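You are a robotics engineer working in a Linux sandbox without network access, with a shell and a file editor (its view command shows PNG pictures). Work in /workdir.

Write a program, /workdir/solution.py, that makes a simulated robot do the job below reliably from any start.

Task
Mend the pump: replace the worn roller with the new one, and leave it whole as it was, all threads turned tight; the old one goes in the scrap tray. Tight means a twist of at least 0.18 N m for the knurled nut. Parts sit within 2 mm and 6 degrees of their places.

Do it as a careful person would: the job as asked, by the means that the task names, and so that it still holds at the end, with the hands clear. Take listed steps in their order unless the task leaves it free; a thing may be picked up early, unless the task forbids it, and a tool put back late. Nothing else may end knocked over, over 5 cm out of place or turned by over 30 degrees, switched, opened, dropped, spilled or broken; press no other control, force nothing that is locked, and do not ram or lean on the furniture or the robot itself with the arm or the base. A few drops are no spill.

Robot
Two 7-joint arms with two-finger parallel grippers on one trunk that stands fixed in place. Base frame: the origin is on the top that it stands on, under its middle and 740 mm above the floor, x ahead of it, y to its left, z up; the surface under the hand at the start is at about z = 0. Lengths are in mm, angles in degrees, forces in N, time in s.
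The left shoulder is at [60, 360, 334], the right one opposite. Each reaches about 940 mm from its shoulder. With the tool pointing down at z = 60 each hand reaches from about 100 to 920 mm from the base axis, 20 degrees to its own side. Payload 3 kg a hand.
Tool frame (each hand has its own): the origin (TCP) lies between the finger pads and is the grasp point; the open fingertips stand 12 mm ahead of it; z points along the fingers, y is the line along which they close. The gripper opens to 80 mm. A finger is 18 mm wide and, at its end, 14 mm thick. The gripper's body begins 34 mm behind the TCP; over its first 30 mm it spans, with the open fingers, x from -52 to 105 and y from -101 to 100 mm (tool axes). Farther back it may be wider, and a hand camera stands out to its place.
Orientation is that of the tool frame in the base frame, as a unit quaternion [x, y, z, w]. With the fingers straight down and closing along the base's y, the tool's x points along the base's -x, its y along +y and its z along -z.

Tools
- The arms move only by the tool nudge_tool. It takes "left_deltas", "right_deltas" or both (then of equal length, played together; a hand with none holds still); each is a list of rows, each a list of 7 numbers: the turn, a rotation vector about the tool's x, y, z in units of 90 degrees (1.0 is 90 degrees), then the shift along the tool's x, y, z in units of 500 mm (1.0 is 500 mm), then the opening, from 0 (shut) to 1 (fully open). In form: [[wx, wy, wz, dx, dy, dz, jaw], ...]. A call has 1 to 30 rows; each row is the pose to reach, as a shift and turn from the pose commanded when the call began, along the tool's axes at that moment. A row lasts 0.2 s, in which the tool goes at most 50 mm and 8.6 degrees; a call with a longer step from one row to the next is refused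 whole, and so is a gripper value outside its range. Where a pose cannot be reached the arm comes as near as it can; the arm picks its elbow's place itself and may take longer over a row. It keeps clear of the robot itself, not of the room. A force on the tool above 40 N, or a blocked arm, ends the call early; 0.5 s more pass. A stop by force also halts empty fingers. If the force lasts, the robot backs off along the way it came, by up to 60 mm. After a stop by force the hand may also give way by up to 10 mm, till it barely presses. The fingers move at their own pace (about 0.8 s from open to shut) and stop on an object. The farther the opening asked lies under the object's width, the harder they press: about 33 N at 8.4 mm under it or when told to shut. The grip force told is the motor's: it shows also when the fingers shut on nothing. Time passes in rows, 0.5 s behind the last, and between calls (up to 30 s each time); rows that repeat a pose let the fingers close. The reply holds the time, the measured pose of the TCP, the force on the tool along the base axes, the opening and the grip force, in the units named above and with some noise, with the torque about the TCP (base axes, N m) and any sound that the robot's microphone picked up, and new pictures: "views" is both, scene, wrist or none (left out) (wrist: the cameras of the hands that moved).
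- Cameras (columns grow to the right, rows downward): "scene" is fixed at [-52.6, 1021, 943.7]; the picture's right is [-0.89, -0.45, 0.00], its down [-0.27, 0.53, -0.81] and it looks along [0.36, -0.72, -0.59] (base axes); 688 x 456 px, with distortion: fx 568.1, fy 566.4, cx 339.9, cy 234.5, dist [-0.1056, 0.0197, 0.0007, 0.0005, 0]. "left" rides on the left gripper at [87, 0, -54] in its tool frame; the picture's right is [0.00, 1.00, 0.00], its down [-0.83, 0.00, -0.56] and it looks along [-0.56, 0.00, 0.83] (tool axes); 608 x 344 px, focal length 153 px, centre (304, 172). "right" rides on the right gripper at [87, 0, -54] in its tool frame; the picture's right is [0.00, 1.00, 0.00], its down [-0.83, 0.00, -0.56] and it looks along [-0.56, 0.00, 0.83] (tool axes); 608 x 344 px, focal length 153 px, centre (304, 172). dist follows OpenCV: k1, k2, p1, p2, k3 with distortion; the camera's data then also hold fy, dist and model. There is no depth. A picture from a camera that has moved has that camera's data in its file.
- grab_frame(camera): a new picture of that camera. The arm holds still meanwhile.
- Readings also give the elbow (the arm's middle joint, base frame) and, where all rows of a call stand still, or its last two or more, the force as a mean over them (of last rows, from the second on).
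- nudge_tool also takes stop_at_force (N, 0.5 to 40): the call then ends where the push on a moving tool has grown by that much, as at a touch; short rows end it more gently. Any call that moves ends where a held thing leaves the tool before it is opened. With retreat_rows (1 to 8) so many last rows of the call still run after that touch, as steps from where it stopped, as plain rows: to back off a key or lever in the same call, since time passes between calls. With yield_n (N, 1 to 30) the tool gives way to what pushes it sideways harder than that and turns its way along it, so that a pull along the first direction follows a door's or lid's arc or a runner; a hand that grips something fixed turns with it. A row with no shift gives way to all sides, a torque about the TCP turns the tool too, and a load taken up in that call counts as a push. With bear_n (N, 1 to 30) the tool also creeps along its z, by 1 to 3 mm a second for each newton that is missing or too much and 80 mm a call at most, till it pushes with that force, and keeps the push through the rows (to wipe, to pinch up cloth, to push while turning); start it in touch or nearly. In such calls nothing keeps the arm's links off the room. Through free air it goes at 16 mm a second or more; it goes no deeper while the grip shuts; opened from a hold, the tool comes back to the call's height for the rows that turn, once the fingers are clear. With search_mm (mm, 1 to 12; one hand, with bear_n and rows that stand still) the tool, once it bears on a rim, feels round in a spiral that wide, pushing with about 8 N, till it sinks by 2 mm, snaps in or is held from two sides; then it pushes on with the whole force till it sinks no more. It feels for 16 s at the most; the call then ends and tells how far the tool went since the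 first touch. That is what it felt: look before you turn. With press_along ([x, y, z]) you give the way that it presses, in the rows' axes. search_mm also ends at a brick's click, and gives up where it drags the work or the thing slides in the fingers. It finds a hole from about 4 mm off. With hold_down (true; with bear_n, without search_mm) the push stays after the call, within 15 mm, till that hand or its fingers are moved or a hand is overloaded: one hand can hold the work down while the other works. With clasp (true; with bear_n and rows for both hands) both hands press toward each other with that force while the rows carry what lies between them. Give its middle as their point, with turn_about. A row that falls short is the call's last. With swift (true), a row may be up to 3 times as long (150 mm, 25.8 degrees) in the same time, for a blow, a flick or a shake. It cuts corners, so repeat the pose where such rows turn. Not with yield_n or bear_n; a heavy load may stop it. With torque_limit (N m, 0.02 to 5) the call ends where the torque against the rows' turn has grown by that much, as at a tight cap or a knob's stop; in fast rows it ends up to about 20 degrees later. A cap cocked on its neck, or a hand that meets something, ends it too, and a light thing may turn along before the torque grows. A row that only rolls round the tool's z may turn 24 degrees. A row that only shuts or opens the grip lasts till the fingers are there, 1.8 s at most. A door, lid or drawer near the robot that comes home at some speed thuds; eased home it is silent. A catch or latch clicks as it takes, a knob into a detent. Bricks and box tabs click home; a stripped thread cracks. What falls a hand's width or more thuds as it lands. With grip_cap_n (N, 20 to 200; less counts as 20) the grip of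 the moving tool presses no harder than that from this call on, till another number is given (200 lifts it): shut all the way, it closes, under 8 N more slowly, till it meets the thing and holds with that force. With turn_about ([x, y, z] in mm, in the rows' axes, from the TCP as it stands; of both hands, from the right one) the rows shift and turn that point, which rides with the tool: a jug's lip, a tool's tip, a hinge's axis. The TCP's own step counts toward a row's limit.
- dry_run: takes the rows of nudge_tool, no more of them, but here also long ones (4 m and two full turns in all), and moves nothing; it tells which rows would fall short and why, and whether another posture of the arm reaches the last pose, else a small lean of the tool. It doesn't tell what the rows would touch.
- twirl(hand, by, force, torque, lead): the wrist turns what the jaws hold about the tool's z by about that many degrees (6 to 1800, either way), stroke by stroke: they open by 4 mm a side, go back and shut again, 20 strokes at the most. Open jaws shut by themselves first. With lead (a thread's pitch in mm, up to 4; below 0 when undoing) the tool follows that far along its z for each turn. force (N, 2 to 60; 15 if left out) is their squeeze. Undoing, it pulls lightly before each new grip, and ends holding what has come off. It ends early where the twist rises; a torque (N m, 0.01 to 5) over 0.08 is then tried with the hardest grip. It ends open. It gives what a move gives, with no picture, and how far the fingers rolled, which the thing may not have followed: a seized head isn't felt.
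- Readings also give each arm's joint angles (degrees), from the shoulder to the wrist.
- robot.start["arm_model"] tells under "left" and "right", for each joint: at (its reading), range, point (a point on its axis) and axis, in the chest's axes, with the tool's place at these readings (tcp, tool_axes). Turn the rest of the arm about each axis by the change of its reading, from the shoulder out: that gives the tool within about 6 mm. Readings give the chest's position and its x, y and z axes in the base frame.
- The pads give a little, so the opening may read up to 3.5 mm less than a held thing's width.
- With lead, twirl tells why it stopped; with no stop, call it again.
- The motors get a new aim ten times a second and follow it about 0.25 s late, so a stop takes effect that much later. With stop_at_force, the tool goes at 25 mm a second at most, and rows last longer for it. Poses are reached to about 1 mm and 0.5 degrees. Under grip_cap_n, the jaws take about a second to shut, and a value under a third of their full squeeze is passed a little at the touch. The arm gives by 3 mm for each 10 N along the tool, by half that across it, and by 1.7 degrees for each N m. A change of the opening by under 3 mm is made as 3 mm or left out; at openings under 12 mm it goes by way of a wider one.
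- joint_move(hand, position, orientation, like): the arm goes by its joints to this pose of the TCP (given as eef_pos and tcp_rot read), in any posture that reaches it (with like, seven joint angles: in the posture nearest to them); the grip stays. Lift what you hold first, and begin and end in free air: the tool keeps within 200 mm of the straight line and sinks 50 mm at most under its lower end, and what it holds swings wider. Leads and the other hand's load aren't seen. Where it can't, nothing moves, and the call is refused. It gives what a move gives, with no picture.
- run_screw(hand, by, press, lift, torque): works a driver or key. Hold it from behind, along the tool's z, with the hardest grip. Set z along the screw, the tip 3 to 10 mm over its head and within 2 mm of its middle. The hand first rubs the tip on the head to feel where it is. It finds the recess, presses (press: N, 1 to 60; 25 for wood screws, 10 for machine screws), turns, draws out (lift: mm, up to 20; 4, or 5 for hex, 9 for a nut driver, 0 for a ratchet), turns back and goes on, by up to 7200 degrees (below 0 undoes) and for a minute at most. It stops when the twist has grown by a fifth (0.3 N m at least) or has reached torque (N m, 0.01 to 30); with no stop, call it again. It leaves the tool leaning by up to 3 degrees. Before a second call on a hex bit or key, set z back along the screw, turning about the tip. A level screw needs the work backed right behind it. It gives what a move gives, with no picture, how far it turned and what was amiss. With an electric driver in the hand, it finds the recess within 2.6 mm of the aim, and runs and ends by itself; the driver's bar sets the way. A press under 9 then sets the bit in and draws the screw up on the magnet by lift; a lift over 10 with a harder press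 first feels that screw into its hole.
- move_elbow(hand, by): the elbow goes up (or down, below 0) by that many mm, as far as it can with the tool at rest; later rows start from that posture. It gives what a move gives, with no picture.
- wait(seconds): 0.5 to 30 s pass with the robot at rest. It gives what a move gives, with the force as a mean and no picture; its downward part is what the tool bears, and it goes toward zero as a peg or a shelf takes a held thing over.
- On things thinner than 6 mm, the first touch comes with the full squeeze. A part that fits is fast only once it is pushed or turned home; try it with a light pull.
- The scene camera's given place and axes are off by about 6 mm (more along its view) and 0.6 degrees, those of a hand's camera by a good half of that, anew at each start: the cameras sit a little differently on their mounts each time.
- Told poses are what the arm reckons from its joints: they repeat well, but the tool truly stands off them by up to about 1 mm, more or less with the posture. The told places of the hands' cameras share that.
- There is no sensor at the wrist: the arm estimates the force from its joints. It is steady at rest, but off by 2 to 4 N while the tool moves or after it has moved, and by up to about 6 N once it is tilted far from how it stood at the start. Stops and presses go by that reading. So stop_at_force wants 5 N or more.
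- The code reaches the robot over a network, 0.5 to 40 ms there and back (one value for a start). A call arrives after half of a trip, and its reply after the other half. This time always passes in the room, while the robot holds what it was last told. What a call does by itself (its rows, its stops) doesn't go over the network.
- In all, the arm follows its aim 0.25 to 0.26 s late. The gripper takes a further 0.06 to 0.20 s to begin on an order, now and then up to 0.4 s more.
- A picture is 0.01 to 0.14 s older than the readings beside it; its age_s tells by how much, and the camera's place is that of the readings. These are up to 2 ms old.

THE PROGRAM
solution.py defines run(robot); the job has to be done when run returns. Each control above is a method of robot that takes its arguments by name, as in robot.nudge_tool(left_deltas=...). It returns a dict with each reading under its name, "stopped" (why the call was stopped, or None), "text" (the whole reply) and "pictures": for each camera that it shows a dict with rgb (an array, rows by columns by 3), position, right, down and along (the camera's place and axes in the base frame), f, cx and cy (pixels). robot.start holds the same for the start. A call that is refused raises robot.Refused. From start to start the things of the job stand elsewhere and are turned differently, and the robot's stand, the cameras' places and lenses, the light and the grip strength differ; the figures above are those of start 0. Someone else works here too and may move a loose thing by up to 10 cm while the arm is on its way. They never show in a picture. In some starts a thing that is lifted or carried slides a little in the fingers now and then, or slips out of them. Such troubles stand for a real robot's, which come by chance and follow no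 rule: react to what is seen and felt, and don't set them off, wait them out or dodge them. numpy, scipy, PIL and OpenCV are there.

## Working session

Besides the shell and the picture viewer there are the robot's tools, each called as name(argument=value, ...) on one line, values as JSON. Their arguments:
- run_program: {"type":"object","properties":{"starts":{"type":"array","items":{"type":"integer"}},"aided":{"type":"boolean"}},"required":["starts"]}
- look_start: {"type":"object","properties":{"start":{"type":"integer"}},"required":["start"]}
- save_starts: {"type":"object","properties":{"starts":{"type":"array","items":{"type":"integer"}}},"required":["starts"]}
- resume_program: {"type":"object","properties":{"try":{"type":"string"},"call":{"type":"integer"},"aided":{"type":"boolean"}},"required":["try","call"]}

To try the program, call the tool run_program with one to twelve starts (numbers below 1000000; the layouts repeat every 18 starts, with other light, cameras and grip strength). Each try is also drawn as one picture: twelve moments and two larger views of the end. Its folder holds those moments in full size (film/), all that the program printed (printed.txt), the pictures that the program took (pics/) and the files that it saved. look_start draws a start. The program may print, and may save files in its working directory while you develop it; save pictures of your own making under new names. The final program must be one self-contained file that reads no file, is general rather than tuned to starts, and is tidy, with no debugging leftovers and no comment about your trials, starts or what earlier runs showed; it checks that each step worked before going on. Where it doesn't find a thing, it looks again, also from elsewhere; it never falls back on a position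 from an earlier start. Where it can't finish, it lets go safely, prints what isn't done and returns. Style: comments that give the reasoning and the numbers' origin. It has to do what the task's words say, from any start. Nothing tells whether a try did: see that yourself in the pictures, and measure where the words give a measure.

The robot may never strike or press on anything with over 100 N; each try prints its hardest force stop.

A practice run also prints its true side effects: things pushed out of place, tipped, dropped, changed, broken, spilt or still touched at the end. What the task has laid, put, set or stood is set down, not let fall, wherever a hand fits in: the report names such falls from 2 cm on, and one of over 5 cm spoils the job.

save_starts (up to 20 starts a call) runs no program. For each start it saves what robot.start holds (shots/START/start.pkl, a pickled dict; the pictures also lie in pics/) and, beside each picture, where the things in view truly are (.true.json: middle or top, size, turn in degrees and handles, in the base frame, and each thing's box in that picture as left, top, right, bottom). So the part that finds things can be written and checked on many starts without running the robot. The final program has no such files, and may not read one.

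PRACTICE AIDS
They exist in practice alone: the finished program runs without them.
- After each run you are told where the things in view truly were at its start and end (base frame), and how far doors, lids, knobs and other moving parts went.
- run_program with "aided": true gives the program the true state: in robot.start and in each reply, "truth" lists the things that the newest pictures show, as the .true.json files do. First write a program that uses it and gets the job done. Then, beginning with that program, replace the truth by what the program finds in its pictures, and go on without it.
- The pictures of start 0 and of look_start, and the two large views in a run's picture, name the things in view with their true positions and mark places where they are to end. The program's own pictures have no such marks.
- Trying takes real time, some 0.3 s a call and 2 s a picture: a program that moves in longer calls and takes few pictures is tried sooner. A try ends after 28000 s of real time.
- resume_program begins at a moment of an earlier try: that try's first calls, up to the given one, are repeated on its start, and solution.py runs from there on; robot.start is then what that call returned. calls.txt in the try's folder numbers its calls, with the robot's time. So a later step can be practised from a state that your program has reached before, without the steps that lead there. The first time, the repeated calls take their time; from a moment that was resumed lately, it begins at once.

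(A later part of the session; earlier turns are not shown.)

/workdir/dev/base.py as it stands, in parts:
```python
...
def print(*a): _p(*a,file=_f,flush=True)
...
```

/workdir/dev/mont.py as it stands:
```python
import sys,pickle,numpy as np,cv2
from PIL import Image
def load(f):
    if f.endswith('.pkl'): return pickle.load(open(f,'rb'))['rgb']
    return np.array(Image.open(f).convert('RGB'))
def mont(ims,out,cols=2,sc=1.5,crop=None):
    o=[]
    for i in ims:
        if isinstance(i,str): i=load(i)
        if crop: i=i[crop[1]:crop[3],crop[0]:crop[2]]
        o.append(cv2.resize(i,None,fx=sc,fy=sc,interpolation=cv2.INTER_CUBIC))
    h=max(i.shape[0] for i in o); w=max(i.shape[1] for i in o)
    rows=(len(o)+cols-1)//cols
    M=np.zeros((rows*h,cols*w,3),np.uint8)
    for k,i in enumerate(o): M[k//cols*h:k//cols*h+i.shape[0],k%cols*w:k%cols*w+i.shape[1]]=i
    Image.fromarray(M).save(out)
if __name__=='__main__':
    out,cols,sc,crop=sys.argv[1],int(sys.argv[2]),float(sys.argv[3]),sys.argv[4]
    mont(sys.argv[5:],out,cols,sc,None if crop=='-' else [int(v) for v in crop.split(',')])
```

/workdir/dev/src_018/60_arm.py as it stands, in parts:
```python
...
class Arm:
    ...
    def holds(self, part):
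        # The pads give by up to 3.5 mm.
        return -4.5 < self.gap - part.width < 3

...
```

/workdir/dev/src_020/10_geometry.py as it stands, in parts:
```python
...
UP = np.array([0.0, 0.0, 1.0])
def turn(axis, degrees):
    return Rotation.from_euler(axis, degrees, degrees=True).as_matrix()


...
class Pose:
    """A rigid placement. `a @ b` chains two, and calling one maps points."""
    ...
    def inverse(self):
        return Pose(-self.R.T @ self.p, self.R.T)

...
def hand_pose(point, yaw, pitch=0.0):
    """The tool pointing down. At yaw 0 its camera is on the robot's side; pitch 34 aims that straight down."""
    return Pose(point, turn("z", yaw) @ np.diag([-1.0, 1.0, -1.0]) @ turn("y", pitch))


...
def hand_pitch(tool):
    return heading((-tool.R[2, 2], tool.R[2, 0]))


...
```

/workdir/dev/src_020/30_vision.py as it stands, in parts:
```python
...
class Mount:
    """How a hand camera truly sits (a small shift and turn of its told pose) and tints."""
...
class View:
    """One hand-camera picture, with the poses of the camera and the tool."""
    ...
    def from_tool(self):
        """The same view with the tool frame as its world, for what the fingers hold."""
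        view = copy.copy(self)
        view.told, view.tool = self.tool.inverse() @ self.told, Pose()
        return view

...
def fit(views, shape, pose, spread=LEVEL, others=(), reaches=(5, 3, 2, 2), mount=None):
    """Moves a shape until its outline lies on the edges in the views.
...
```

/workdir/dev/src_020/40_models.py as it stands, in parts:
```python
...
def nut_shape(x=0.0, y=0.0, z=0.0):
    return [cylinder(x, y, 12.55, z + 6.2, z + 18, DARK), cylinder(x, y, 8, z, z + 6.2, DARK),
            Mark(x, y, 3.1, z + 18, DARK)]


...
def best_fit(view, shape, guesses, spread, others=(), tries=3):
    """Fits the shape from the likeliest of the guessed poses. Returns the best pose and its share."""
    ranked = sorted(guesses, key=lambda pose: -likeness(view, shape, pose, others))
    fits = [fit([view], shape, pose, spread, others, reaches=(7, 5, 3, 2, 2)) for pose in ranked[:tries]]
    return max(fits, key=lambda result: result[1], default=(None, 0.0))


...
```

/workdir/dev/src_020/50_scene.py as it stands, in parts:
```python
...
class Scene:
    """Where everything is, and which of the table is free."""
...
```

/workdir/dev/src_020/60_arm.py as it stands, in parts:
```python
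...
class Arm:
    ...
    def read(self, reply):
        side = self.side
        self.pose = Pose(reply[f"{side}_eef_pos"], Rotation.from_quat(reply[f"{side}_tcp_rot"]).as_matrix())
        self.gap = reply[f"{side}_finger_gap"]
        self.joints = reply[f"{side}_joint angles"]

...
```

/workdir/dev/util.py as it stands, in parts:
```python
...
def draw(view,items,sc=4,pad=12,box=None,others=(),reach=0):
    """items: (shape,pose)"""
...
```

```bash
cd /workdir && cat > dev/t_hold2.py <<'EOF'
exec(open('/workdir/dev/util.py').read())
H=pickle.load(open('/tmp/holds.pkl','rb'))
half={'knurled nut':9,'roller':13,'worn roller':13,'roller plate':13.5,'bearing bridge':12}
grip={'knurled nut':17,'roller':25,'worn roller':25,'roller plate':22,'bearing bridge':22}
out={}
for run,s,n,name,gp,axis,share,d in H:
    tn={'knurled nut 1':'knurled nut','knurled nut 2':'knurled nut','new roller':'roller','bridge':'bearing bridge'}.get(name,name)
    tool=Pose(*d['tool'])
    c=[t for t in d['truth'] or [] if t['name']==tn and np.linalg.norm(np.array(t['centre'])-tool.p)<30]
    if not c: continue
    t=c[0]; ctr=tool.inverse()(t['centre']); ax=axis/57.3
    mine=gp+ax*(half[tn]-grip[tn])
    if tn=='roller plate': 
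        continue
    out.setdefault(tn,[]).append((run,s,n,mine-ctr,gp,share,t['tilt']))
for k,v in out.items():
    e=np.array([x[3] for x in v]); print(k,len(v),'mean',e.mean(0),'sd',e.std(0))
    for x in v:
        if abs(x[3][0]-np.median(e[:,0]))>1.3 or abs(x[3][2]-np.median(e[:,2]))>1.3 or np.abs(x[4]).max()>2.2: print('   ',*x)
EOF
python3 dev/t_hold2.py
```

```text
knurled nut 105 mean [-1.39 -0.06  1.07] sd [1.06 0.36 0.89]
    019 72 199 [-3.44 -0.19  2.43] [-2.4 -0.1  5.6] 0.78 0
    019 72 405 [ 0.36 -0.06  0.5 ] [-1.4 -0.1  0.8] 0.84 0
    019 73 192 [-3.61  0.16  2.4 ] [-3.6 -0.1  2.5] 0.8 0
    019 73 380 [-4.71 -0.17  2.5 ] [-4.7 -0.1  2.4] 0.9 0
    019 73 388 [-3.6  -0.53  2.1 ] [-4.1 -0.2  2.1] 0.73 0
    019 74 415 [-3.62 -0.33  3.  ] [-3.6 -0.   2.6] 0.74 0
    019 74 423 [-3.17 -0.2   2.4 ] [-3.3  0.1  2.5] 0.85 1
    019 74 538 [ 0.64 -0.18  0.2 ] [-0.6 -0.   1.4] 0.64 0
    019 76 205 [-2.53  0.21  0.9 ] [-2.1 -0.2 -0.9] 0.56 0
    019 77 184 [-1.26 -0.36  0.5 ] [-2.4 -0.3  0.1] 0.53 1
    019 77 390 [-2.76 -0.65  0.9 ] [-2.5  0.   0.2] 0.71 1
    019 77 511 [-2.33  0.1   0.8 ] [-2.3 -0.2  0.6] 0.71 1
    019 78 369 [-3.02 -0.57  2.7 ] [-4.2 -0.1  2.1] 0.92 0
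    019 78 377 [-3.19 -1.27  2.21] [-4.   0.   1.7] 0.77 0
    019 81 107 [-1.05 -0.15  2.6 ] [-0.7 -0.2  0.2] 0.85 0
    019 81 377 [ 0.85 -0.25  1.2 ] [-0.3  0.   1.5] 0.83 0
    019 81 385 [-2.78  0.19  3.47] [-3.7  0.1  3.9] 0.8 2
    019 81 493 [-2.    0.26  3.49] [-4.   0.1  2.8] 0.85 0
    019 81 501 [-2.22 -0.08  3.41] [-3.9  0.1  2.9] 0.79 0
    019 82 550 [-0.91 -0.38  0.8 ] [-2.3  0.3 -0.7] 0.51 1
    020 84 477 [-3.21  0.26  3.2 ] [-3.  -0.2  2.9] 0.88 0
    020 84 485 [-2.79 -0.42  2.  ] [-3.  -0.3  2.5] 0.88 1
    020 88 352 [-3.35 -0.22  2.9 ] [-3.7 -0.1  2.4] 0.76 0
    020 88 360 [-3.47 -0.1   2.61] [-4.1  0.   2.2] 0.72 1
    020 89 532 [-3.71  0.12  2.5 ] [-3.4  0.1  2.3] 0.8 0
    020 89 540 [-2.61 -0.39  2.  ] [-2.3  0.   2.2] 0.81 1
    020 91 484 [0.2 0.4 0.3] [-1.1 -0.   0.4] 0.77 0
    020 95 398 [-3.11 -0.01  2.8 ] [-3.4  0.1  2.3] 0.9 0
bearing bridge 46 mean [ 0.13 -0.   -0.07] sd [0.39 0.34 0.65]
    019 81 214 [0.23 0.   2.3 ] [ 0.8 -0.   0.3] 0.97 0
    019 81 352 [ 0.79 -0.12  1.48] [-0.8 -0.3  0.7] 0.97 1
    020 88 214 [ 0.26 -0.56  0.7 ] [-1.   0.1  5.5] 0.95 0
    020 91 220 [0.71 0.07 0.1 ] [0.2 0.1 3.9] 0.93 1
    020 92 442 [ 0.17  0.03 -1.2 ] [ 0.5 -0.   2.7] 0.96 1
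    020 94 355 [1.1  0.18 0.2 ] [ 0.9 -0.   2.4] 0.96 0
worn roller 25 mean [-1.27  0.06  1.07] sd [0.81 0.46 0.72]
    019 73 253 [-2.41 -0.04  1.1 ] [-1.9  0.1  2.3] 0.87 0
    019 79 260 [-0.    0.61  0.29] [-0.5  0.1  0.5] 0.88 0
    019 81 273 [-0.61  0.65  2.8 ] [-0.6  0.3  1.4] 0.86 0
    020 86 303 [ 1.71 -0.57 -0.03] [ 4.   0.1 -0.1] 0.87 0
roller 30 mean [-0.72 -0.07  0.58] sd [0.76 0.33 0.62]
    019 73 297 [-0.41  0.17 -0.8 ] [0.4 0.1 2. ] 0.77 0
    019 73 305 [-0.18 -0.14 -0.3 ] [-0.1  0.1  2.8] 0.69 1
    019 81 302 [ 0.92 -0.68  1.38] [-0.2 -0.3  0.8] 0.73 1
    020 90 334 [-3.03 -0.05  1.5 ] [-2.4 -0.3  1.2] 0.8 0
    020 90 342 [-1.96 -0.53  0.6 ] [-1.3 -0.4  0.3] 0.75 1
    020 95 319 [-1.49  0.09  1.61] [-2.4 -0.2  1.7] 0.68 0
```

```bash
cd /workdir && cat > dev/t_hold3.py <<'EOF'
exec(open('/workdir/dev/util.py').read())
H=pickle.load(open('/tmp/holds.pkl','rb'))
def mk(d,gap):
    m=Mount(); m.error=d['err']; m.known=True
    v=View(d['pic'],m,Pose(*d['tool']),gap); v.d=d['pic']; return v.from_tool()
ims=[]
for key in [('019','73',380),('020','88',352),('020','95',398),('020','87',375)]:
  for run,s,n,name,gp,axis,share,d in H:
    if (run,s,n)==key:
        v=mk(d,24.5); R=np.diag([1.,-1,-1])
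        for g in (gp,np.zeros(3)):
            ims.append(draw(v,[(nut_shape(),Pose(g+[0,0,17],R))],sc=6,box=(265,140,345,215)))
im=np.vstack([np.hstack(ims[0::2]),np.hstack(ims[1::2])])
cv2.imwrite('/tmp/a.png',im[...,::-1])
EOF
python3 dev/t_hold3.py
```

```text
(no output)
```

View /tmp/a.png

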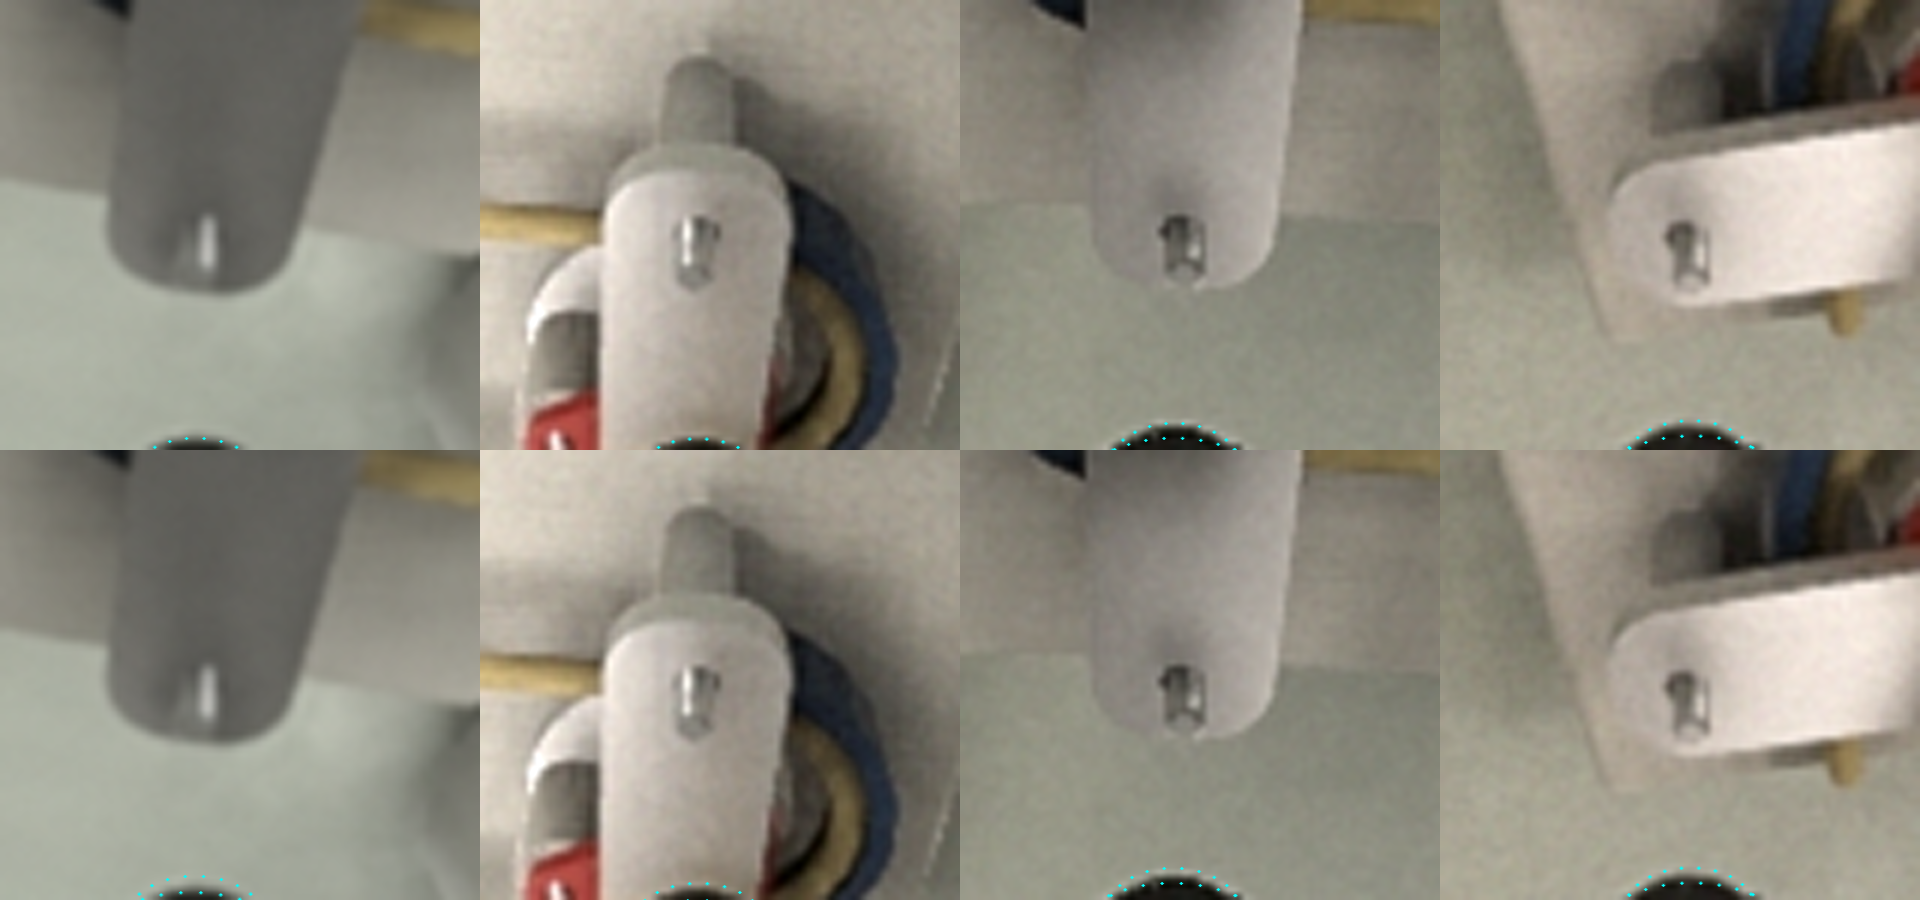

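```bash
cd /workdir && sed -i 's/box=(265,140,345,215)/box=(270,205,340,270)/' dev/t_hold3.py && python3 dev/t_hold3.py
```

```text
(no output)
```

View /tmp/a.png

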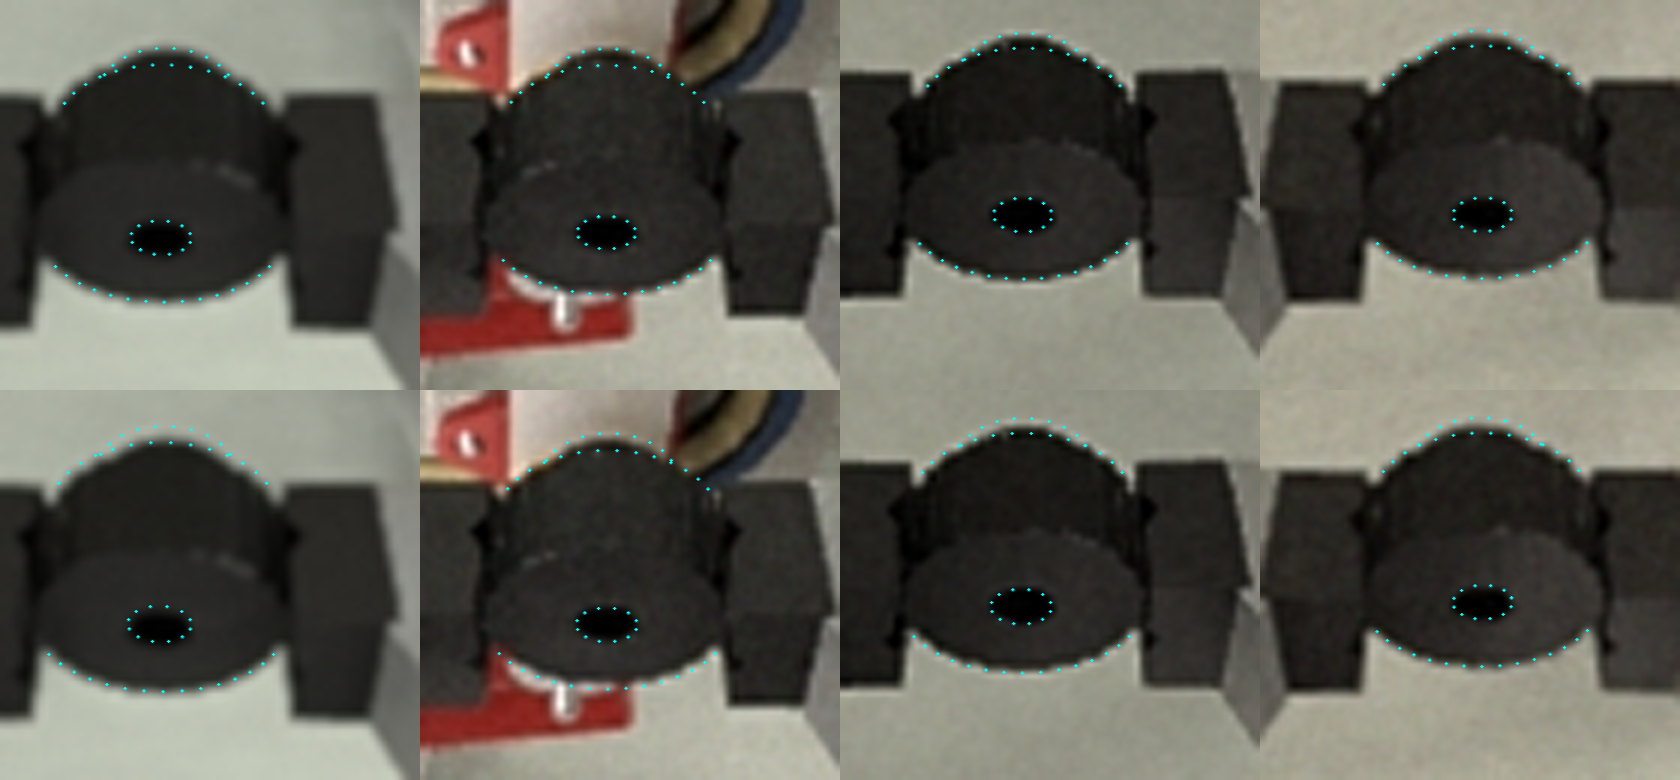

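```bash
cd /workdir && cat > dev/t_hold4.py <<'EOF'
exec(open('/workdir/dev/util.py').read())
H=pickle.load(open('/tmp/holds.pkl','rb'))
half={'knurled nut':9,'roller':13,'worn roller':13,'roller plate':13.5,'bearing bridge':12}
grip={'knurled nut':17,'roller':25,'worn roller':25,'roller plate':22,'bearing bridge':22}
out={}
for run,s,n,name,gp,axis,share,d in H:
    tn={'knurled nut 1':'knurled nut','knurled nut 2':'knurled nut','new roller':'roller','bridge':'bearing bridge'}.get(name,name)
    tool=Pose(*d['tool'])
    c=[t for t in d['truth'] or [] if t['name']==tn and np.linalg.norm(np.array(t['centre'])-tool.p)<30]
    if not c or tn=='roller plate': continue
    t=c[0]; ctr=tool.inverse()(t['centre']); ax=axis/57.3
    true=ctr-ax*(half[tn]-grip[tn])
    out.setdefault(tn,[]).append((run,s,n,true,gp,share,t['tilt'],axis))
for k,v in out.items():
    T=np.array([x[3] for x in v]); G=np.array([x[4] for x in v])
    print(k,len(v),'true median',np.median(T,0),'sd',T.std(0), 'x pct',np.percentile(T[:,0],[5,25,75,95]),'z pct',np.percentile(T[:,2],[5,25,75,95]))
    perp=lambda A:A[:,0]*0.53+A[:,2]*0.85
    print('   perp err',(perp(G)-perp(T)).mean(),(perp(G)-perp(T)).std())
    for x in v:
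        if abs(x[3][0])>1.4 or abs(x[3][2]-np.median(T[:,2]))>1.5: print('   ',*x)
EOF
python3 dev/t_hold4.py
```

```text
knurled nut 105 true median [ 0.    0.06 -0.4 ] sd [0.73 0.4  0.75] x pct [-1.29 -0.55  0.31  1.03] z pct [-1.8  -0.7   0.09  0.48]
   perp err 0.17527180645432955 0.5905670269728991
    019 72 199 [1.04 0.09 3.17] [-2.4 -0.1  5.6] 0.78 0 [  7.6  -0.2 -56.8]
    019 72 405 [-1.76 -0.04  0.3 ] [-1.4 -0.1  0.8] 0.84 0 [ -0.8   0.1 -57.3]
    019 74 108 [ 0.43 -0.1  -2.  ] [-1.7 -0.2 -0.4] 0.88 0 [  0.3   0.2 -57.3]
    019 74 193 [ 0.21 -0.36 -2.1 ] [-1.4 -0.1 -0. ] 0.78 0 [  0.1  -0.1 -57.3]
    019 74 538 [-1.24  0.18  1.2 ] [-0.6 -0.   1.4] 0.64 0 [ -0.8  -0.  -57.3]
    019 78 199 [ 1.65  0.14 -0.7 ] [-0.2  0.1 -0. ] 0.85 0 [  0.2   0.4 -57.3]
    019 81 107 [ 0.35 -0.05 -2.4 ] [-0.7 -0.2  0.2] 0.85 0 [  0.1  -0.3 -57.3]
    019 81 493 [-2.   -0.16 -0.69] [-4.   0.1  2.8] 0.85 0 [  0.2  -0.3 -57.3]
    019 81 501 [-1.68  0.18 -0.51] [-3.9  0.1  2.9] 0.79 0 [  0.3  -0.3 -57.3]
    020 89 200 [ 0.36 -0.11 -2.1 ] [-0.9  0.  -0.7] 0.67 0 [  0.7  -0.2 -57.3]
    020 90 133 [-2.23  0.58 -0.1 ] [-2.2  0.2  0.6] 0.75 0 [ -0.1   0.2 -57.3]
bearing bridge 46 true median [0.03 0.   0.3 ] sd [0.6  0.33 1.32] x pct [-0.92 -0.28  0.32  1.08] z pct [-1.23 -0.32  0.78  3.55]
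   perp err 0.006325182822536136 0.6223489648391618
    019 72 382 [ 0.06  0.06 -1.3 ] [ 0.3 -0.1 -0.9] 0.95 0 [ -0.   -0.1 -57.3]
    019 79 341 [ 1.43 -0.18  0.71] [ 1.2  0.4 -0.6] 0.64 0 [  0.6   0.2 -57.3]
    019 81 214 [ 0.57 -0.   -2.  ] [ 0.8 -0.   0.3] 0.97 0 [  0.2  -0.1 -57.3]
    019 81 352 [-1.59 -0.18 -0.78] [-0.8 -0.3  0.7] 0.97 1 [  0.8   0.2 -57.3]
    019 82 371 [ 1.44  0.4  -0.39] [ 1.   0.3 -0.7] 0.55 0 [  0.6  -0.1 -57.3]
    020 87 232 [0.   0.73 2.8 ] [0.3 0.2 2. ] 0.92 1 [ -0.3  -0.  -57.3]
    020 88 214 [-1.26  0.66  4.8 ] [-1.   0.1  5.5] 0.95 0 [ -0.1  -0.  -57.3]
    020 91 220 [-0.51  0.03  3.8 ] [0.2 0.1 3.9] 0.93 1 [ -0.   -0.1 -57.3]
    020 92 442 [ 0.33 -0.03  3.9 ] [ 0.5 -0.   2.7] 0.96 1 [  1.2  -0.3 -57.3]
    020 94 355 [-0.2  -0.18  2.2 ] [ 0.9 -0.   2.4] 0.96 0 [  0.8   0.3 -57.3]
    020 95 218 [ 0.28  0.51 -1.3 ] [ 0.2 -0.  -1. ] 0.98 0 [  0.4  -0.2 -57.3]
worn roller 25 true median [ 0.01 -0.05 -0.2 ] sd [0.66 0.49 0.76] x pct [-0.78 -0.29  0.37  1.05] z pct [-0.9  -0.5   0.21  1.36]
   perp err 0.23151308113696514 0.649264805732536
    020 86 303 [ 2.29  0.67 -0.07] [ 4.   0.1 -0.1] 0.87 0 [ 13.6  -0.1 -55.7]
    020 90 309 [ 0.06 -0.23  1.4 ] [-0.9 -0.5  1.5] 0.67 0 [  0.8  -0.4 -57.3]
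    020 92 261 [-0.14 -0.2   1.7 ] [-1.6  0.   1.8] 0.77 1 [ -1.1  -0.2 -57.3]
roller 30 true median [-0.07  0.02 -0.02] sd [0.58 0.29 0.97] x pct [-0.92 -0.52  0.38  0.76] z pct [-0.65 -0.38  0.3   2.67]
   perp err 0.11074136546586086 0.5427480468434507
    019 73 297 [ 0.81 -0.07  2.8 ] [0.4 0.1 2. ] 0.77 0 [  0.9  -0.1 -57.3]
    019 73 305 [0.08 0.24 3.1 ] [-0.1  0.1  2.8] 0.69 1 [  0.6  -0.  -57.3]
    020 88 282 [-0.13 -0.46  2.5 ] [-0.3 -0.2  2.2] 0.79 0 [  0.7  -0.1 -57.3]
```

```bash
cd /workdir && cat > dev/t_hold5.py <<'EOF'
exec(open('/workdir/dev/util.py').read())
H=pickle.load(open('/tmp/holds.pkl','rb'))
half={'knurled nut':9,'roller':13,'worn roller':13,'roller plate':13.5,'bearing bridge':12}
sc=Scene(); P={p.name:p for p in sc.parts}
def mk(d,gap):
    m=Mount(); m.error=d['err']; m.known=True
    v=View(d['pic'],m,Pose(*d['tool']),gap); v.d=d['pic']; return v.from_tool()
def new(part,view,held,sx):
    shape=part.shape(0,0,-part.grip); mid=held@Pose(part.grip*UP)
    spread=(sx,0.3,2,0.5,2,4 if part.period else 0)
    stayed=fit([view],shape,mid,spread)
    slid=best_fit(view,shape,[Pose((0,0,z+5),turn('y',sw))@Pose((0,0,-5))@mid for z in (0,3,6,9) for sw in (-16,-8,0,8,16)],spread)
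    pose,share=slid if slid[1]>stayed[1]+0.1 else stayed
    return pose@Pose(-part.grip*UP),share,slid[1]>stayed[1]+0.1
res={}
for run,s,n,name,gp,axis,share,d in H:
    tn={'knurled nut 1':'knurled nut','knurled nut 2':'knurled nut','new roller':'roller','bridge':'bearing bridge'}.get(name,name)
    tool=Pose(*d['tool']); part=P[name]
    c=[t for t in d['truth'] or [] if t['name']==tn and np.linalg.norm(np.array(t['centre'])-tool.p)<30]
    if not c or tn in('roller plate','bearing bridge'): continue
    t=c[0]; ctr=tool.inverse()(t['centre'])
    held=(hand_pose((0,0,part.grip),90,hand_pitch(tool) if tn=='knurled nut' and abs(hand_pitch(tool))>9 else 0)).inverse()
    v=mk(d,part.width-0.5)
    row=[gp+axis/57.3*(half[tn]-part.grip)-ctr, held((0,0,half[tn]))-ctr]
    extra=[]
    for sx in (0.6,0.3):
        p,sh,sl=new(part,v,held,sx); row.append(p((0,0,half[tn]))-ctr); extra+=[sh,sl,p.R[0,2]*57.3]
    res.setdefault(tn,[]).append((run,s,n,np.array(row),extra,t['tilt'],axis[0]))
for k,v in res.items():
    E=np.array([x[3] for x in v]); print(k,len(v)); 
    for i,nm in enumerate(['old','nominal','0.6','0.3']): print('  ',nm,'mean',E[:,i].mean(0),'rms',np.sqrt((E[:,i]**2).mean(0)),'max',np.abs(E[:,i]).max(0))
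    sh=np.array([x[4][3] for x in v]); print('   share pct',np.percentile(sh,[0,5,25,50]))
    for x in v:
        if x[4][4] or np.abs(x[3][3]).max()>1.8: print('     ',x[:3],x[3][3],np.round(x[4],2),x[5:])
EOF
time python3 dev/t_hold5.py
```

```text
knurled nut 105
   old mean [-1.39 -0.06  1.07] rms [1.75 0.37 1.39] max [4.71 1.27 3.49]
   nominal mean [ 0.14 -0.06  0.4 ] rms [0.72 0.4  0.85] max [2.22 1.27 3.1 ]
   0.6 mean [-0.07 -0.05  0.29] rms [0.7  0.37 0.62] max [1.96 1.36 2.28]
   0.3 mean [ 0.13 -0.05  0.18] rms [0.75 0.37 0.59] max [2.27 1.35 2.16]
   share pct [0.55 0.68 0.75 0.78]
      ('019', '81', 107) [-0.48 -0.18  2.16] [0.86 0.   0.54 0.86 0.   0.55] (0, np.float64(0.1))
      ('019', '81', 493) [2.16 0.11 0.79] [ 0.76  0.   -1.41  0.76  0.   -1.51] (0, np.float64(0.2))
      ('019', '81', 501) [ 1.84 -0.26  0.81] [ 0.8   0.   -1.29  0.76  0.   -1.37] (0, np.float64(0.3))
      ('020', '90', 133) [ 2.27 -0.4  -0.49] [ 0.75  0.   -0.73  0.72  0.   -0.77] (0, np.float64(-0.1))
worn roller 25
   old mean [-1.27  0.06  1.07] rms [1.51 0.47 1.29] max [2.55 1.6  2.8 ]
   nominal mean [0.05 0.04 0.08] rms [0.46 0.49 0.76] max [0.95 1.78 1.7 ]
   0.6 mean [-0.75  0.06  0.77] rms [0.87 0.47 1.07] max [1.83 1.64 3.05]
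   0.3 mean [-0.4   0.07  0.56] rms [0.6  0.47 0.96] max [1.41 1.65 3.  ]
   share pct [0.74 0.77 0.78 0.82]
      ('019', '81', 273) [-0.53  0.54  3.  ] [0.83 0.   1.18 0.84 0.   1.33] (0, np.float64(-0.9))
roller 30
   old mean [-0.72 -0.07  0.58] rms [1.05 0.34 0.85] max [3.03 0.89 1.61]
   nominal mean [ 0.49 -0.03 -0.17] rms [1.2  0.28 0.98] max [3.76 0.61 3.1 ]
   0.6 mean [-0.13 -0.06  0.23] rms [0.64 0.34 0.6 ] max [1.44 0.88 1.47]
   0.3 mean [ 0.05 -0.05  0.1 ] rms [0.65 0.33 0.57] max [1.61 0.8  1.32]
   share pct [0.7  0.73 0.76 0.81]
      ('019', '73', 276) [ 0.53  0.43 -0.78] [ 0.77  1.   15.66  0.74  1.   15.55] (0, np.float64(15.6))
      ('019', '73', 305) [-0.21 -0.24 -0.08] [ 0.8   1.   -1.9   0.79  1.   -2.09] (1, np.float64(0.6))
      ('019', '82', 284) [ 1.61  0.21 -0.7 ] [ 0.86  1.   16.33  0.85  1.   16.46] (0, np.float64(15.5))
      ('020', '91', 288) [ 0.92  0.31 -0.83] [ 0.82  1.   17.83  0.82  1.   17.96] (0, np.float64(16.4))
real	0m19.093s
user	0m18.226s
sys	0m0.146s
```

```bash
cd /workdir && for s in 90 92 93 94; do echo == $s; n=$(grep -n " put_on roller plate" runs/020_start$s/log.txt | head -1 | awk -F: '{print $2}' | awk '{print $1}'); dev/lg 020 $s $((n+8)) $((n+32)) 200 | grep -v -E "follow scrap|joint" | head -40; done
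```

```text
== 90
361 566.5 = follow pump view361 ([276.3 130.5 0.9 y-38.4 t0.1] 0.89)
362 567.5 . r 2 [419.9 -199.8 330.3] y-0.1 t34.0 F [0.8 -0.3 0.1] Tz 0.20 g 31.8/0 q [-16 124 9 18] 
362 567.5 approach roller plate [419.7 -380.1 62.0 y-137.9 t180.0]
364 571.6 . r 7 [419.8 -379.9 179.7] y41.9 t0.1 F [1.5 -1. 0.4] Tz 0.13 g 31.8/0 q [-1 162 -1 -45] 
365 571.6 = follow pump view365 ([277.1 132.8 -1.3 y-38.3 t0.1] 0.84)
365 571.6 = follow roller plate view365 ([419.2 -380.5 0.0 y-47.5 t0.0] 0.75)
366 576.9 . r 12 stop=8.0 [419.6 -380.8 62.3] y42.2 t0.2 F [1.6 -1.1 0.4] Tz 0.27 g 31.8/0 q [-2 162 0 -45] 
367 576.9 = follow roller plate view367 ([419.3 -380.5 0.0 y-47.8 t0.0] 0.70)
367 576.9 close_on roller plate [419.3 -380.5 22.0 y-137.8 t180.0]
368 579.3 . r 9 stop=8.0 [419.5 -381.3 22. ] y42.2 t0.2 F [0.3 -0.5 0.8] Tz 0.24 g 31.8/0 q [-1 160 0 -45] 
369 580.2 . r 2 [419. -380.6 21.8] y42.2 t0.4 F [0.3 -0.4 0.7] Tz 0.20 g 31.8/0 q [0 160 0 -46] 
370 581.3 . r 2 [419. -380.6 21.8] y42.2 t0.4 F [0.4 -0.4 0.8] Tz 0.20 g 14.8/45 q [0 160 0 -46] 
370 581.3 = close_on True
371 582.6 . r 4 [418.4 -380.2 51.6] y42.2 t0.4 F [0.4 -0.8 0. ] Tz -0.04 g 14.8/45 q [1 162 0 -46] 
371 582.6 approach pump [277.0 132.4 122.5 y-128.3 t179.6]
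372 584.5 . r 7 [418. -379.8 180.6] y42.2 t0.4 F [0.6 -0.6 -0.9] Tz 0.14 g 14.8/45 q [1 163 1 -46] 
373 586.0 . r 5 [417.5 -379.5 329.5] y42.2 t0.4 F [1.2 -1.2 0. ] Tz 0.18 g 14.8/45 q [0 152 0 -46] 
375 590.5 . r 7 [276.9 131.7 179.3] y51.8 t0.3 F [1.3 -0.2 0.9] Tz 0.20 g 14.4/45 q [2 130 0 14] 
376 590.5 = follow pump view376 ([277.5 131.9 -0.1 y-38.2 t0.1] 0.89)
376 590.5 = measure_hold view376 roller plate grip-point [-0.7 0.2 -0.9] axis [-0.6 0.5 -57.3] yaw 82.0 0.77
377 592.3 . r 5 [276.7 130.5 133.3] y43.8 t0.7 F [1.2 -0.8 -0.5] Tz 0.08 g 14.4/45 q [1 131 0 22] 
378 593.2 . r 2 [277. 132.1 133.2] y43.8 t0.7 F [1.5 -1.2 -0.5] Tz 0.21 g 14.4/45 q [1 130 0 22] 
379 594.1 . r 2 [277.1 131.3 133.1] y43.8 t0.7 F [1.1 -1.1 -0.8] Tz 0.34 g 14.4/45 q [1 130 0 22] 
380 595.6 . r 8 stop=8.0 [277.1 132.1 130. ] y43.8 t0.7 F [1.9 -1.3 -1.4] Tz 0.12 g 14.6/45 q [1 130 0 23] stopped in row 5: TOUCH
381 596.3 . r 1 stop=30 [277.3 130.6 135. ] y43.8 t0.7 F [1.9 -1.1 -1.4] Tz 0.02 g 14.6/45 q [1 131 0 22] 
381 596.3 bring roller plate [277.3 132. 101.9] 
381 596.3 approach pump [276.9 131.4 123.0 y-136.2 t179.3]
382 597.4 . r 3 [276.9 132. 179.6] y43.8 t0.7 F [1.9 -0.9 0.2] Tz 0.00 g 14.6/45 q [2 130 0 22] 
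383 597.4 = follow pump view383 ([277.4 131.5 -0.1 y-38.1 t0.1] 0.91)
383 597.4 = measure_hold view383 roller plate grip-point [-0.3 0.2 -1. ] axis [-0.5 0.5 -57.3] yaw 78.8 0.74
384 599.1 . r 5 [276.7 131.4 133.4] y40.7 t0.8 F [1.3 -0.7 0.3] Tz 0.21 g 14.6/45 q [1 131 -1 26] 
== 92
361 575.1 . r 8 stop=8.0 [540.3 -298.7 21.9] y45.0 t0.3 F [-0.4 0.2 1.6] Tz 0.11 g 32.1/0 q [-9 138 15 -49] 
362 576.2 . r 2 [540.3 -298.7 21.9] y45.0 t0.3 F [-0.3 0. 1.7] Tz 0.13 g 14.9/32 q [-9 138 15 -49] 
362 576.2 = close_on True
363 577.7 . r 5 [540.1 -298.8 52.2] y45.0 t0.3 F [0.4 0.3 0.4] Tz -0.15 g 14.9/32 q [-11 139 13 -47] 
363 577.7 approach pump [219.3 138.6 124.5 y-17.3 t179.6]
364 579.6 . r 7 [540.4 -299.2 179.6] y45.0 t0.1 F [-0.5 1.2 1. ] Tz -0.10 g 14.9/32 q [-16 140 2 -39] 
365 581.1 . r 5 [540.7 -298.8 330.2] y45.0 t0.1 F [0.4 1.3 0.4] Tz -0.18 g 14.9/32 q [-18 131 -4 -35] 
367 586.4 . r 6 [218. 138.9 180.4] y-197.1 t0.6 F [0.3 -0.2 0.7] Tz -0.06 g 14.9/32 q [3 133 -1 -90] 
368 586.4 = follow pump view368 ([220.2 139.2 0.6 y-47.2 t0.2] 0.90)
368 586.4 = search scrap tray view368 False [205.9 -158.0 0.0 y119.9 t0.0] 199,-148,0/t0:0.48
368 586.4 = measure_hold view368 roller plate grip-point [-0.3 -0. -0.2] axis [-0.6 0. -57.3] yaw -150.1 0.58
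369 588.3 . r 5 [220. 139.2 133.6] y-197.1 t1.1 F [0. 0.6 2.2] Tz -0.09 g 14.9/32 q [3 133 0 -91] 
370 589.2 . r 2 [220.8 138.1 134.9] y-197.6 t0.9 F [-0.1 0.7 1.7] Tz 0.01 g 14.9/32 q [3 133 0 -91] 
371 590.1 . r 2 [220.1 139.1 134.6] y-197.1 t0.4 F [0.3 1.2 1.3] Tz -0.09 g 14.9/32 q [3 133 -1 -90] 
372 591.0 . r 2 [220. 139.1 134.4] y-197.7 t0.4 F [0. 0.9 1.4] Tz -0.08 g 14.9/32 q [3 133 -1 -90] 
373 592.9 . r 8 stop=8.0 [220.5 139.4 128.7] y-197.2 t0.9 F [-0.4 1. 1.5] Tz 0.19 g 14.9/32 q [4 133 0 -91] stopped in row 7: TOUCH
374 593.9 . r 2 stop=30 [221.1 138.5 136.5] y-197.2 t0.9 F [0.1 0.8 -0.9] Tz -0.01 g 14.9/32 q [4 133 0 -91] 
374 593.9 bring roller plate [220.1 138.9 102.6] 
374 593.9 approach pump [220.4 138.7 124.4 y-17.4 t179.3]
375 595.0 . r 3 [220. 138.7 180.2] y-197.1 t0.7 F [0. 1.2 0.2] Tz -0.24 g 14.9/32 q [4 132 0 -91] 
376 595.0 = follow pump view376 ([220.0 139.1 0.5 y-47.2 t0.2] 0.92)
376 595.0 = search scrap tray view376 False [205.9 -158.0 0.0 y119.9 t0.0] 199,-148,0/t0:0.47
376 595.0 = measure_hold view376 roller plate grip-point [-0.3 -0.1 -0.1] axis [-0.5 -0. -57.3] yaw -149.7 0.61
377 596.9 . r 5 [220.6 139. 134.2] y-197.1 t0.7 F [0.6 0.8 0.4] Tz 0.07 g 14.9/32 q [5 133 -1 -90] 
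378 597.8 . r 2 [220.6 139. 134.2] y-196.7 t0.6 F [0.6 1. 0.8] Tz 0.03 g 14.9/32 q [5 133 -1 -90] 
379 598.7 . r 2 [220.4 138.3 134.5] y-197.3 t0.7 F [0.6 1. 0.5] Tz -0.03 g 14.9/32 q [5 133 -1 -90] 
380 599.6 . r 2 [220.4 138.2 134.2] y-196.7 t1.0 F [0. 0.9 0.6] Tz -0.18 g 14.9/32 q [5 133 0 -91] 
381 601.2 . r 7 stop=8.0 [220.8 139.3 129. ] y-196.8 t0.6 F [0.1 0.9 1.1] Tz 0.08 g 14.9/32 q [5 133 -1 -90] stopped in row 5: TOUCH
382 603.9 . r 3 bear=10 sear=4 [219.9 138.8 124.1] y-196.9 t0.9 F [0.8 1.4 2.7] Tz 0.02 g 14.9/32 q [5 133 -1 -90] the right tool went since the first touch: [-0.8, -0.4, -5.0] | stopped in row 3: it 
382 603.9 release roller plate
383 605.2 . r 2 [219.9 138.8 124. ] y-196.9 t0.9 F [1.2 1.1 1.7] Tz 0.03 g 31.9/0 q [5 133 -1 -90] 
384 606.5 . r 4 [220.5 138.8 159.3] y-196.9 t0.9 F [-0.1 1.2 0.5] Tz -0.18 g 31.9/0 q [6 133 0 -91] 
384 606.5 lift_of roller plate
384 606.5 approach pump [220.5 138.8 159.3 y-16.9 t179.1]
385 607.5 . r 2 [219.9 139.2 179.6] y-196.9 t0.9 F [-0.4 2.3 0.5] Tz -0.26 g 31.9/0 q [6 132 0 -91] 
== 93
353 565.4 = follow pump view353 ([298.1 105.4 -0.9 y-87.2 t0.1] 0.88)
354 566.5 . r 2 [419.6 -200. 329.7] y-0.2 t34.0 F [-0.9 -0.1 2.3] Tz 0.10 g 32.0/0 q [-17 124 9 18] 
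354 566.5 approach roller plate [439.9 -459.9 62.0 y-149.8 t180.0]
356 569.8 . r 3 [440.5 -459.6 180.5] y30.3 t0.3 F [0. 0.6 3.1] Tz 0.40 g 32.0/0 q [0 157 0 -45] 
357 569.8 = follow roller plate view357 ([440.0 -460.5 0.0 y-179.8 t0.0] 0.79)
358 575.1 . r 12 stop=8.0 [439.7 -460.5 62.1] y30.2 t0.2 F [1.2 0.2 1.9] Tz 0.25 g 32.0/0 q [-1 156 0 -45] 
359 575.1 = follow roller plate view359 ([440.5 -460.1 0.0 y-179.8 t0.0] 0.79)
359 575.1 close_on roller plate [440.5 -460.1 22.0 y-149.8 t180.0]
360 576.1 . r 2 [440.1 -459.8 62.2] y30.2 t0.2 F [-0.7 0.4 1.9] Tz 0.25 g 32.0/0 q [-1 156 0 -45] 
361 578.4 . r 9 stop=8.0 [440.5 -460.1 22. ] y30.2 t0.3 F [0.7 -0.9 2.5] Tz 0.26 g 32.0/0 q [0 154 0 -45] 
362 579.5 . r 2 [440.5 -460.1 22. ] y30.2 t0.3 F [0.7 -0.9 2.6] Tz 0.26 g 14.8/36 q [0 154 0 -45] 
362 579.5 = close_on True
363 581.0 . r 5 [440.1 -460.4 52. ] y30.2 t0.3 F [-1.2 -0.4 1.4] Tz 0.17 g 14.8/36 q [0 156 0 -45] 
363 581.0 approach pump [298.2 105.1 123.1 y-57.2 t179.8]
364 583.0 . r 7 [439.8 -460.2 179.6] y30.2 t0.3 F [0.3 -0.9 2.4] Tz 0.13 g 14.8/36 q [0 157 0 -45] 
365 583.9 . r 2 [439.9 -460.3 215.3] y30.2 t0.3 F [-0.5 -0.4 0.7] Tz 0.15 g 14.8/36 q [0 155 0 -45] 
367 587.9 . r 3 [298.3 104.9 180.9] y-237.2 t0.3 F [0.5 -0.9 3.5] Tz 0.22 g 14.8/36 q [0 132 0 -60] 
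368 587.9 = follow pump view368 ([298.5 104.6 0.3 y-87.3 t0.1] 0.92)
368 587.9 = measure_hold view368 roller plate grip-point [0.8 -0.2 -0.5] axis [-0.3 0.1 -57.3] yaw -150.2 0.67
369 589.6 . r 5 [298.7 104.4 133. ] y-237.2 t0.3 F [-0.3 0.2 3.8] Tz 0.38 g 14.8/36 q [1 133 0 -60] 
370 590.5 . r 2 [298. 104.8 133.8] y-237.2 t0.3 F [0.8 0.3 2.8] Tz 0.28 g 14.8/36 q [1 133 0 -60] 
371 592.3 . r 8 stop=8.0 [298. 105.2 129.1] y-237.8 t0.3 F [0. -1.3 2.2] Tz 0.23 g 14.8/36 q [1 133 0 -60] stopped in row 6: TOUCH
372 593.2 . r 2 stop=30 [297.9 105.2 135.7] y-237.8 t0.3 F [0.9 0.6 0.5] Tz -0.01 g 14.8/35 q [1 133 0 -60] 
372 593.2 bring roller plate [298.7 104.5 102.3] 
372 593.2 approach pump [298.2 105.0 123.8 y-57.4 t179.5]
373 594.3 . r 3 [298.6 104.9 180.6] y-237.5 t0.7 F [-0.4 0.3 1.1] Tz 0.11 g 14.8/36 q [2 132 1 -60] 
374 594.3 = follow pump view374 ([297.8 104.1 0.5 y-87.3 t0.1] 0.93)
374 594.3 = measure_hold view374 roller plate grip-point [0.6 -0. -0.7] axis [0.3 0.2 -57.3] yaw -149.5 0.58
375 596.1 . r 5 [297.4 104.3 132.6] y-236.5 t0.4 F [0.8 0.6 1.5] Tz 0.33 g 14.8/36 q [2 133 -1 -60] 
376 597.0 . r 2 [297.4 104.3 134.2] y-237.1 t0.3 F [-0.6 -0.7 0.9] Tz 0.18 g 14.8/36 q [2 133 -1 -59] 
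== 94
307 507.4 . r 2 [379.5 -179.7 61.9] y74.2 t0.2 F [-0.5 0.7 0.7] Tz 0.24 g 32.2/0 q [0 161 1 -45] 
307 507.4 approach roller plate [432.4 -193.5 62.0 y-109.0 t180.0]
308 509.2 . r 6 [379.3 -180.1 180.1] y74.2 t0.2 F [-2.1 0.6 -1.4] Tz 0.20 g 32.2/0 q [1 161 1 -45] 
309 510.1 . r 2 [379.4 -179.8 215.5] y74.2 t0.2 F [-1.4 1.1 -1.9] Tz 0.29 g 32.2/0 q [1 160 1 -45] 
311 512.3 . r 3 [431.9 -194. 179.9] y71.2 t0.2 F [-1.7 0.8 0.8] Tz 0.25 g 32.2/0 q [-2 154 0 -47] 
312 512.3 = follow roller plate view312 ([432.1 -194.4 0.0 y-139.2 t0.0] 0.79)
313 517.6 . r 12 stop=8.0 [432.4 -193.9 61.6] y70.6 t0.1 F [-0.6 -0.2 1.8] Tz 0.43 g 32.2/0 q [-1 154 1 -47] 
314 517.6 = follow roller plate view314 ([431.4 -194.1 0.0 y-139.1 t0.0] 0.79)
314 517.6 close_on roller plate [431.4 -194.1 22.0 y-109.1 t180.0]
315 518.6 . r 2 [431.3 -194.2 61.9] y70.6 t0.1 F [-0.3 0. 1. ] Tz 0.38 g 32.2/0 q [-1 154 1 -47] 
316 520.7 . r 8 stop=8.0 [431.5 -194.1 21.9] y71.0 t0.4 F [1.3 1.2 -0.1] Tz 0.42 g 32.2/0 q [0 152 1 -48] 
317 522.0 . r 2 [431.5 -194.1 22. ] y71.0 t0.4 F [1.2 1.5 0.1] Tz 0.44 g 14.9/37 q [0 152 1 -48] 
317 522.0 = close_on True
318 523.6 . r 5 [431. -194.2 52.4] y71.0 t0.4 F [-0.5 -0.1 -0.2] Tz -0.15 g 14.9/37 q [0 153 1 -48] 
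318 523.6 approach pump [339.6 326.6 124.1 y-27.7 t179.2]
319 525.5 . r 7 [430.6 -194.4 179.7] y71.0 t0.4 F [-1.9 0.3 -0.4] Tz 0.13 g 14.9/37 q [0 154 0 -47] 
320 526.4 . r 2 [430.9 -194. 215.3] y71.0 t0.4 F [-1.1 2.5 -1. ] Tz 0.05 g 14.9/38 q [0 153 0 -47] 
322 530.6 . r 3 [339.8 326.2 180.2] y-207.4 t0.8 F [-0.6 -0.1 1.2] Tz 0.45 g 14.9/37 q [3 76 -3 -83] 
323 530.6 = follow pump view323 ([340.2 326.8 -0.5 y-57.9 t0.3] 0.92)
323 530.6 = measure_hold view323 roller plate grip-point [-0.1 -0.1 -0.3] axis [-0.2 0.3 -57.3] yaw -150.0 0.66
324 532.4 . r 5 [340. 327.2 133.3] y-207.9 t0.1 F [-1.7 -0.2 1.4] Tz 0.16 g 14.6/37 q [3 76 -3 -83] 
325 533.3 . r 2 [339.6 326.8 133. ] y-207.9 t0.1 F [-1.3 0.4 0.5] Tz 0.22 g 14.6/37 q [3 77 -3 -83] 
326 535.0 . r 7 stop=8.0 [339.9 327.2 129.8] y-207.9 t0.2 F [-2.5 -0.3 0.7] Tz 0.31 g 14.6/37 q [4 76 -3 -83] stopped in row 6: TOUCH
327 535.9 . r 2 stop=30 [340. 326.1 135.2] y-207.9 t0.2 F [-0.7 0.3 -1.3] Tz 0.10 g 14.5/36 q [4 76 -3 -83] 
327 535.9 bring roller plate [339.7 326.8 101.5] 
327 535.9 approach pump [339.7 326.7 123.2 y-27.9 t179.8]
328 537.0 . r 3 [339.1 326.7 179.8] y-207.9 t0.2 F [-0.7 0.3 -1.6] Tz 0.17 g 14.5/37 q [4 75 -3 -83] 
329 537.0 = follow pump view329 ([339.8 326.9 -0.3 y-57.9 t0.0] 0.89)
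329 537.0 = measure_hold view329 roller plate grip-point [-0.1 -0. -0.3] axis [-0.4 0.2 -57.3] yaw -142.1 0.73
330 538.8 . r 5 [339.8 326.8 133.1] y-200.1 t0.3 F [0.6 -0.1 0.4] Tz 0.15 g 14.8/37 q [6 76 -5 -90] 
331 539.7 . r 2 [340. 326.8 134.1] y-200.1 t0.3 F [0.4 -0.1 0.3] Tz 0.27 g 14.8/37 q [6 76 -5 -90] 
```

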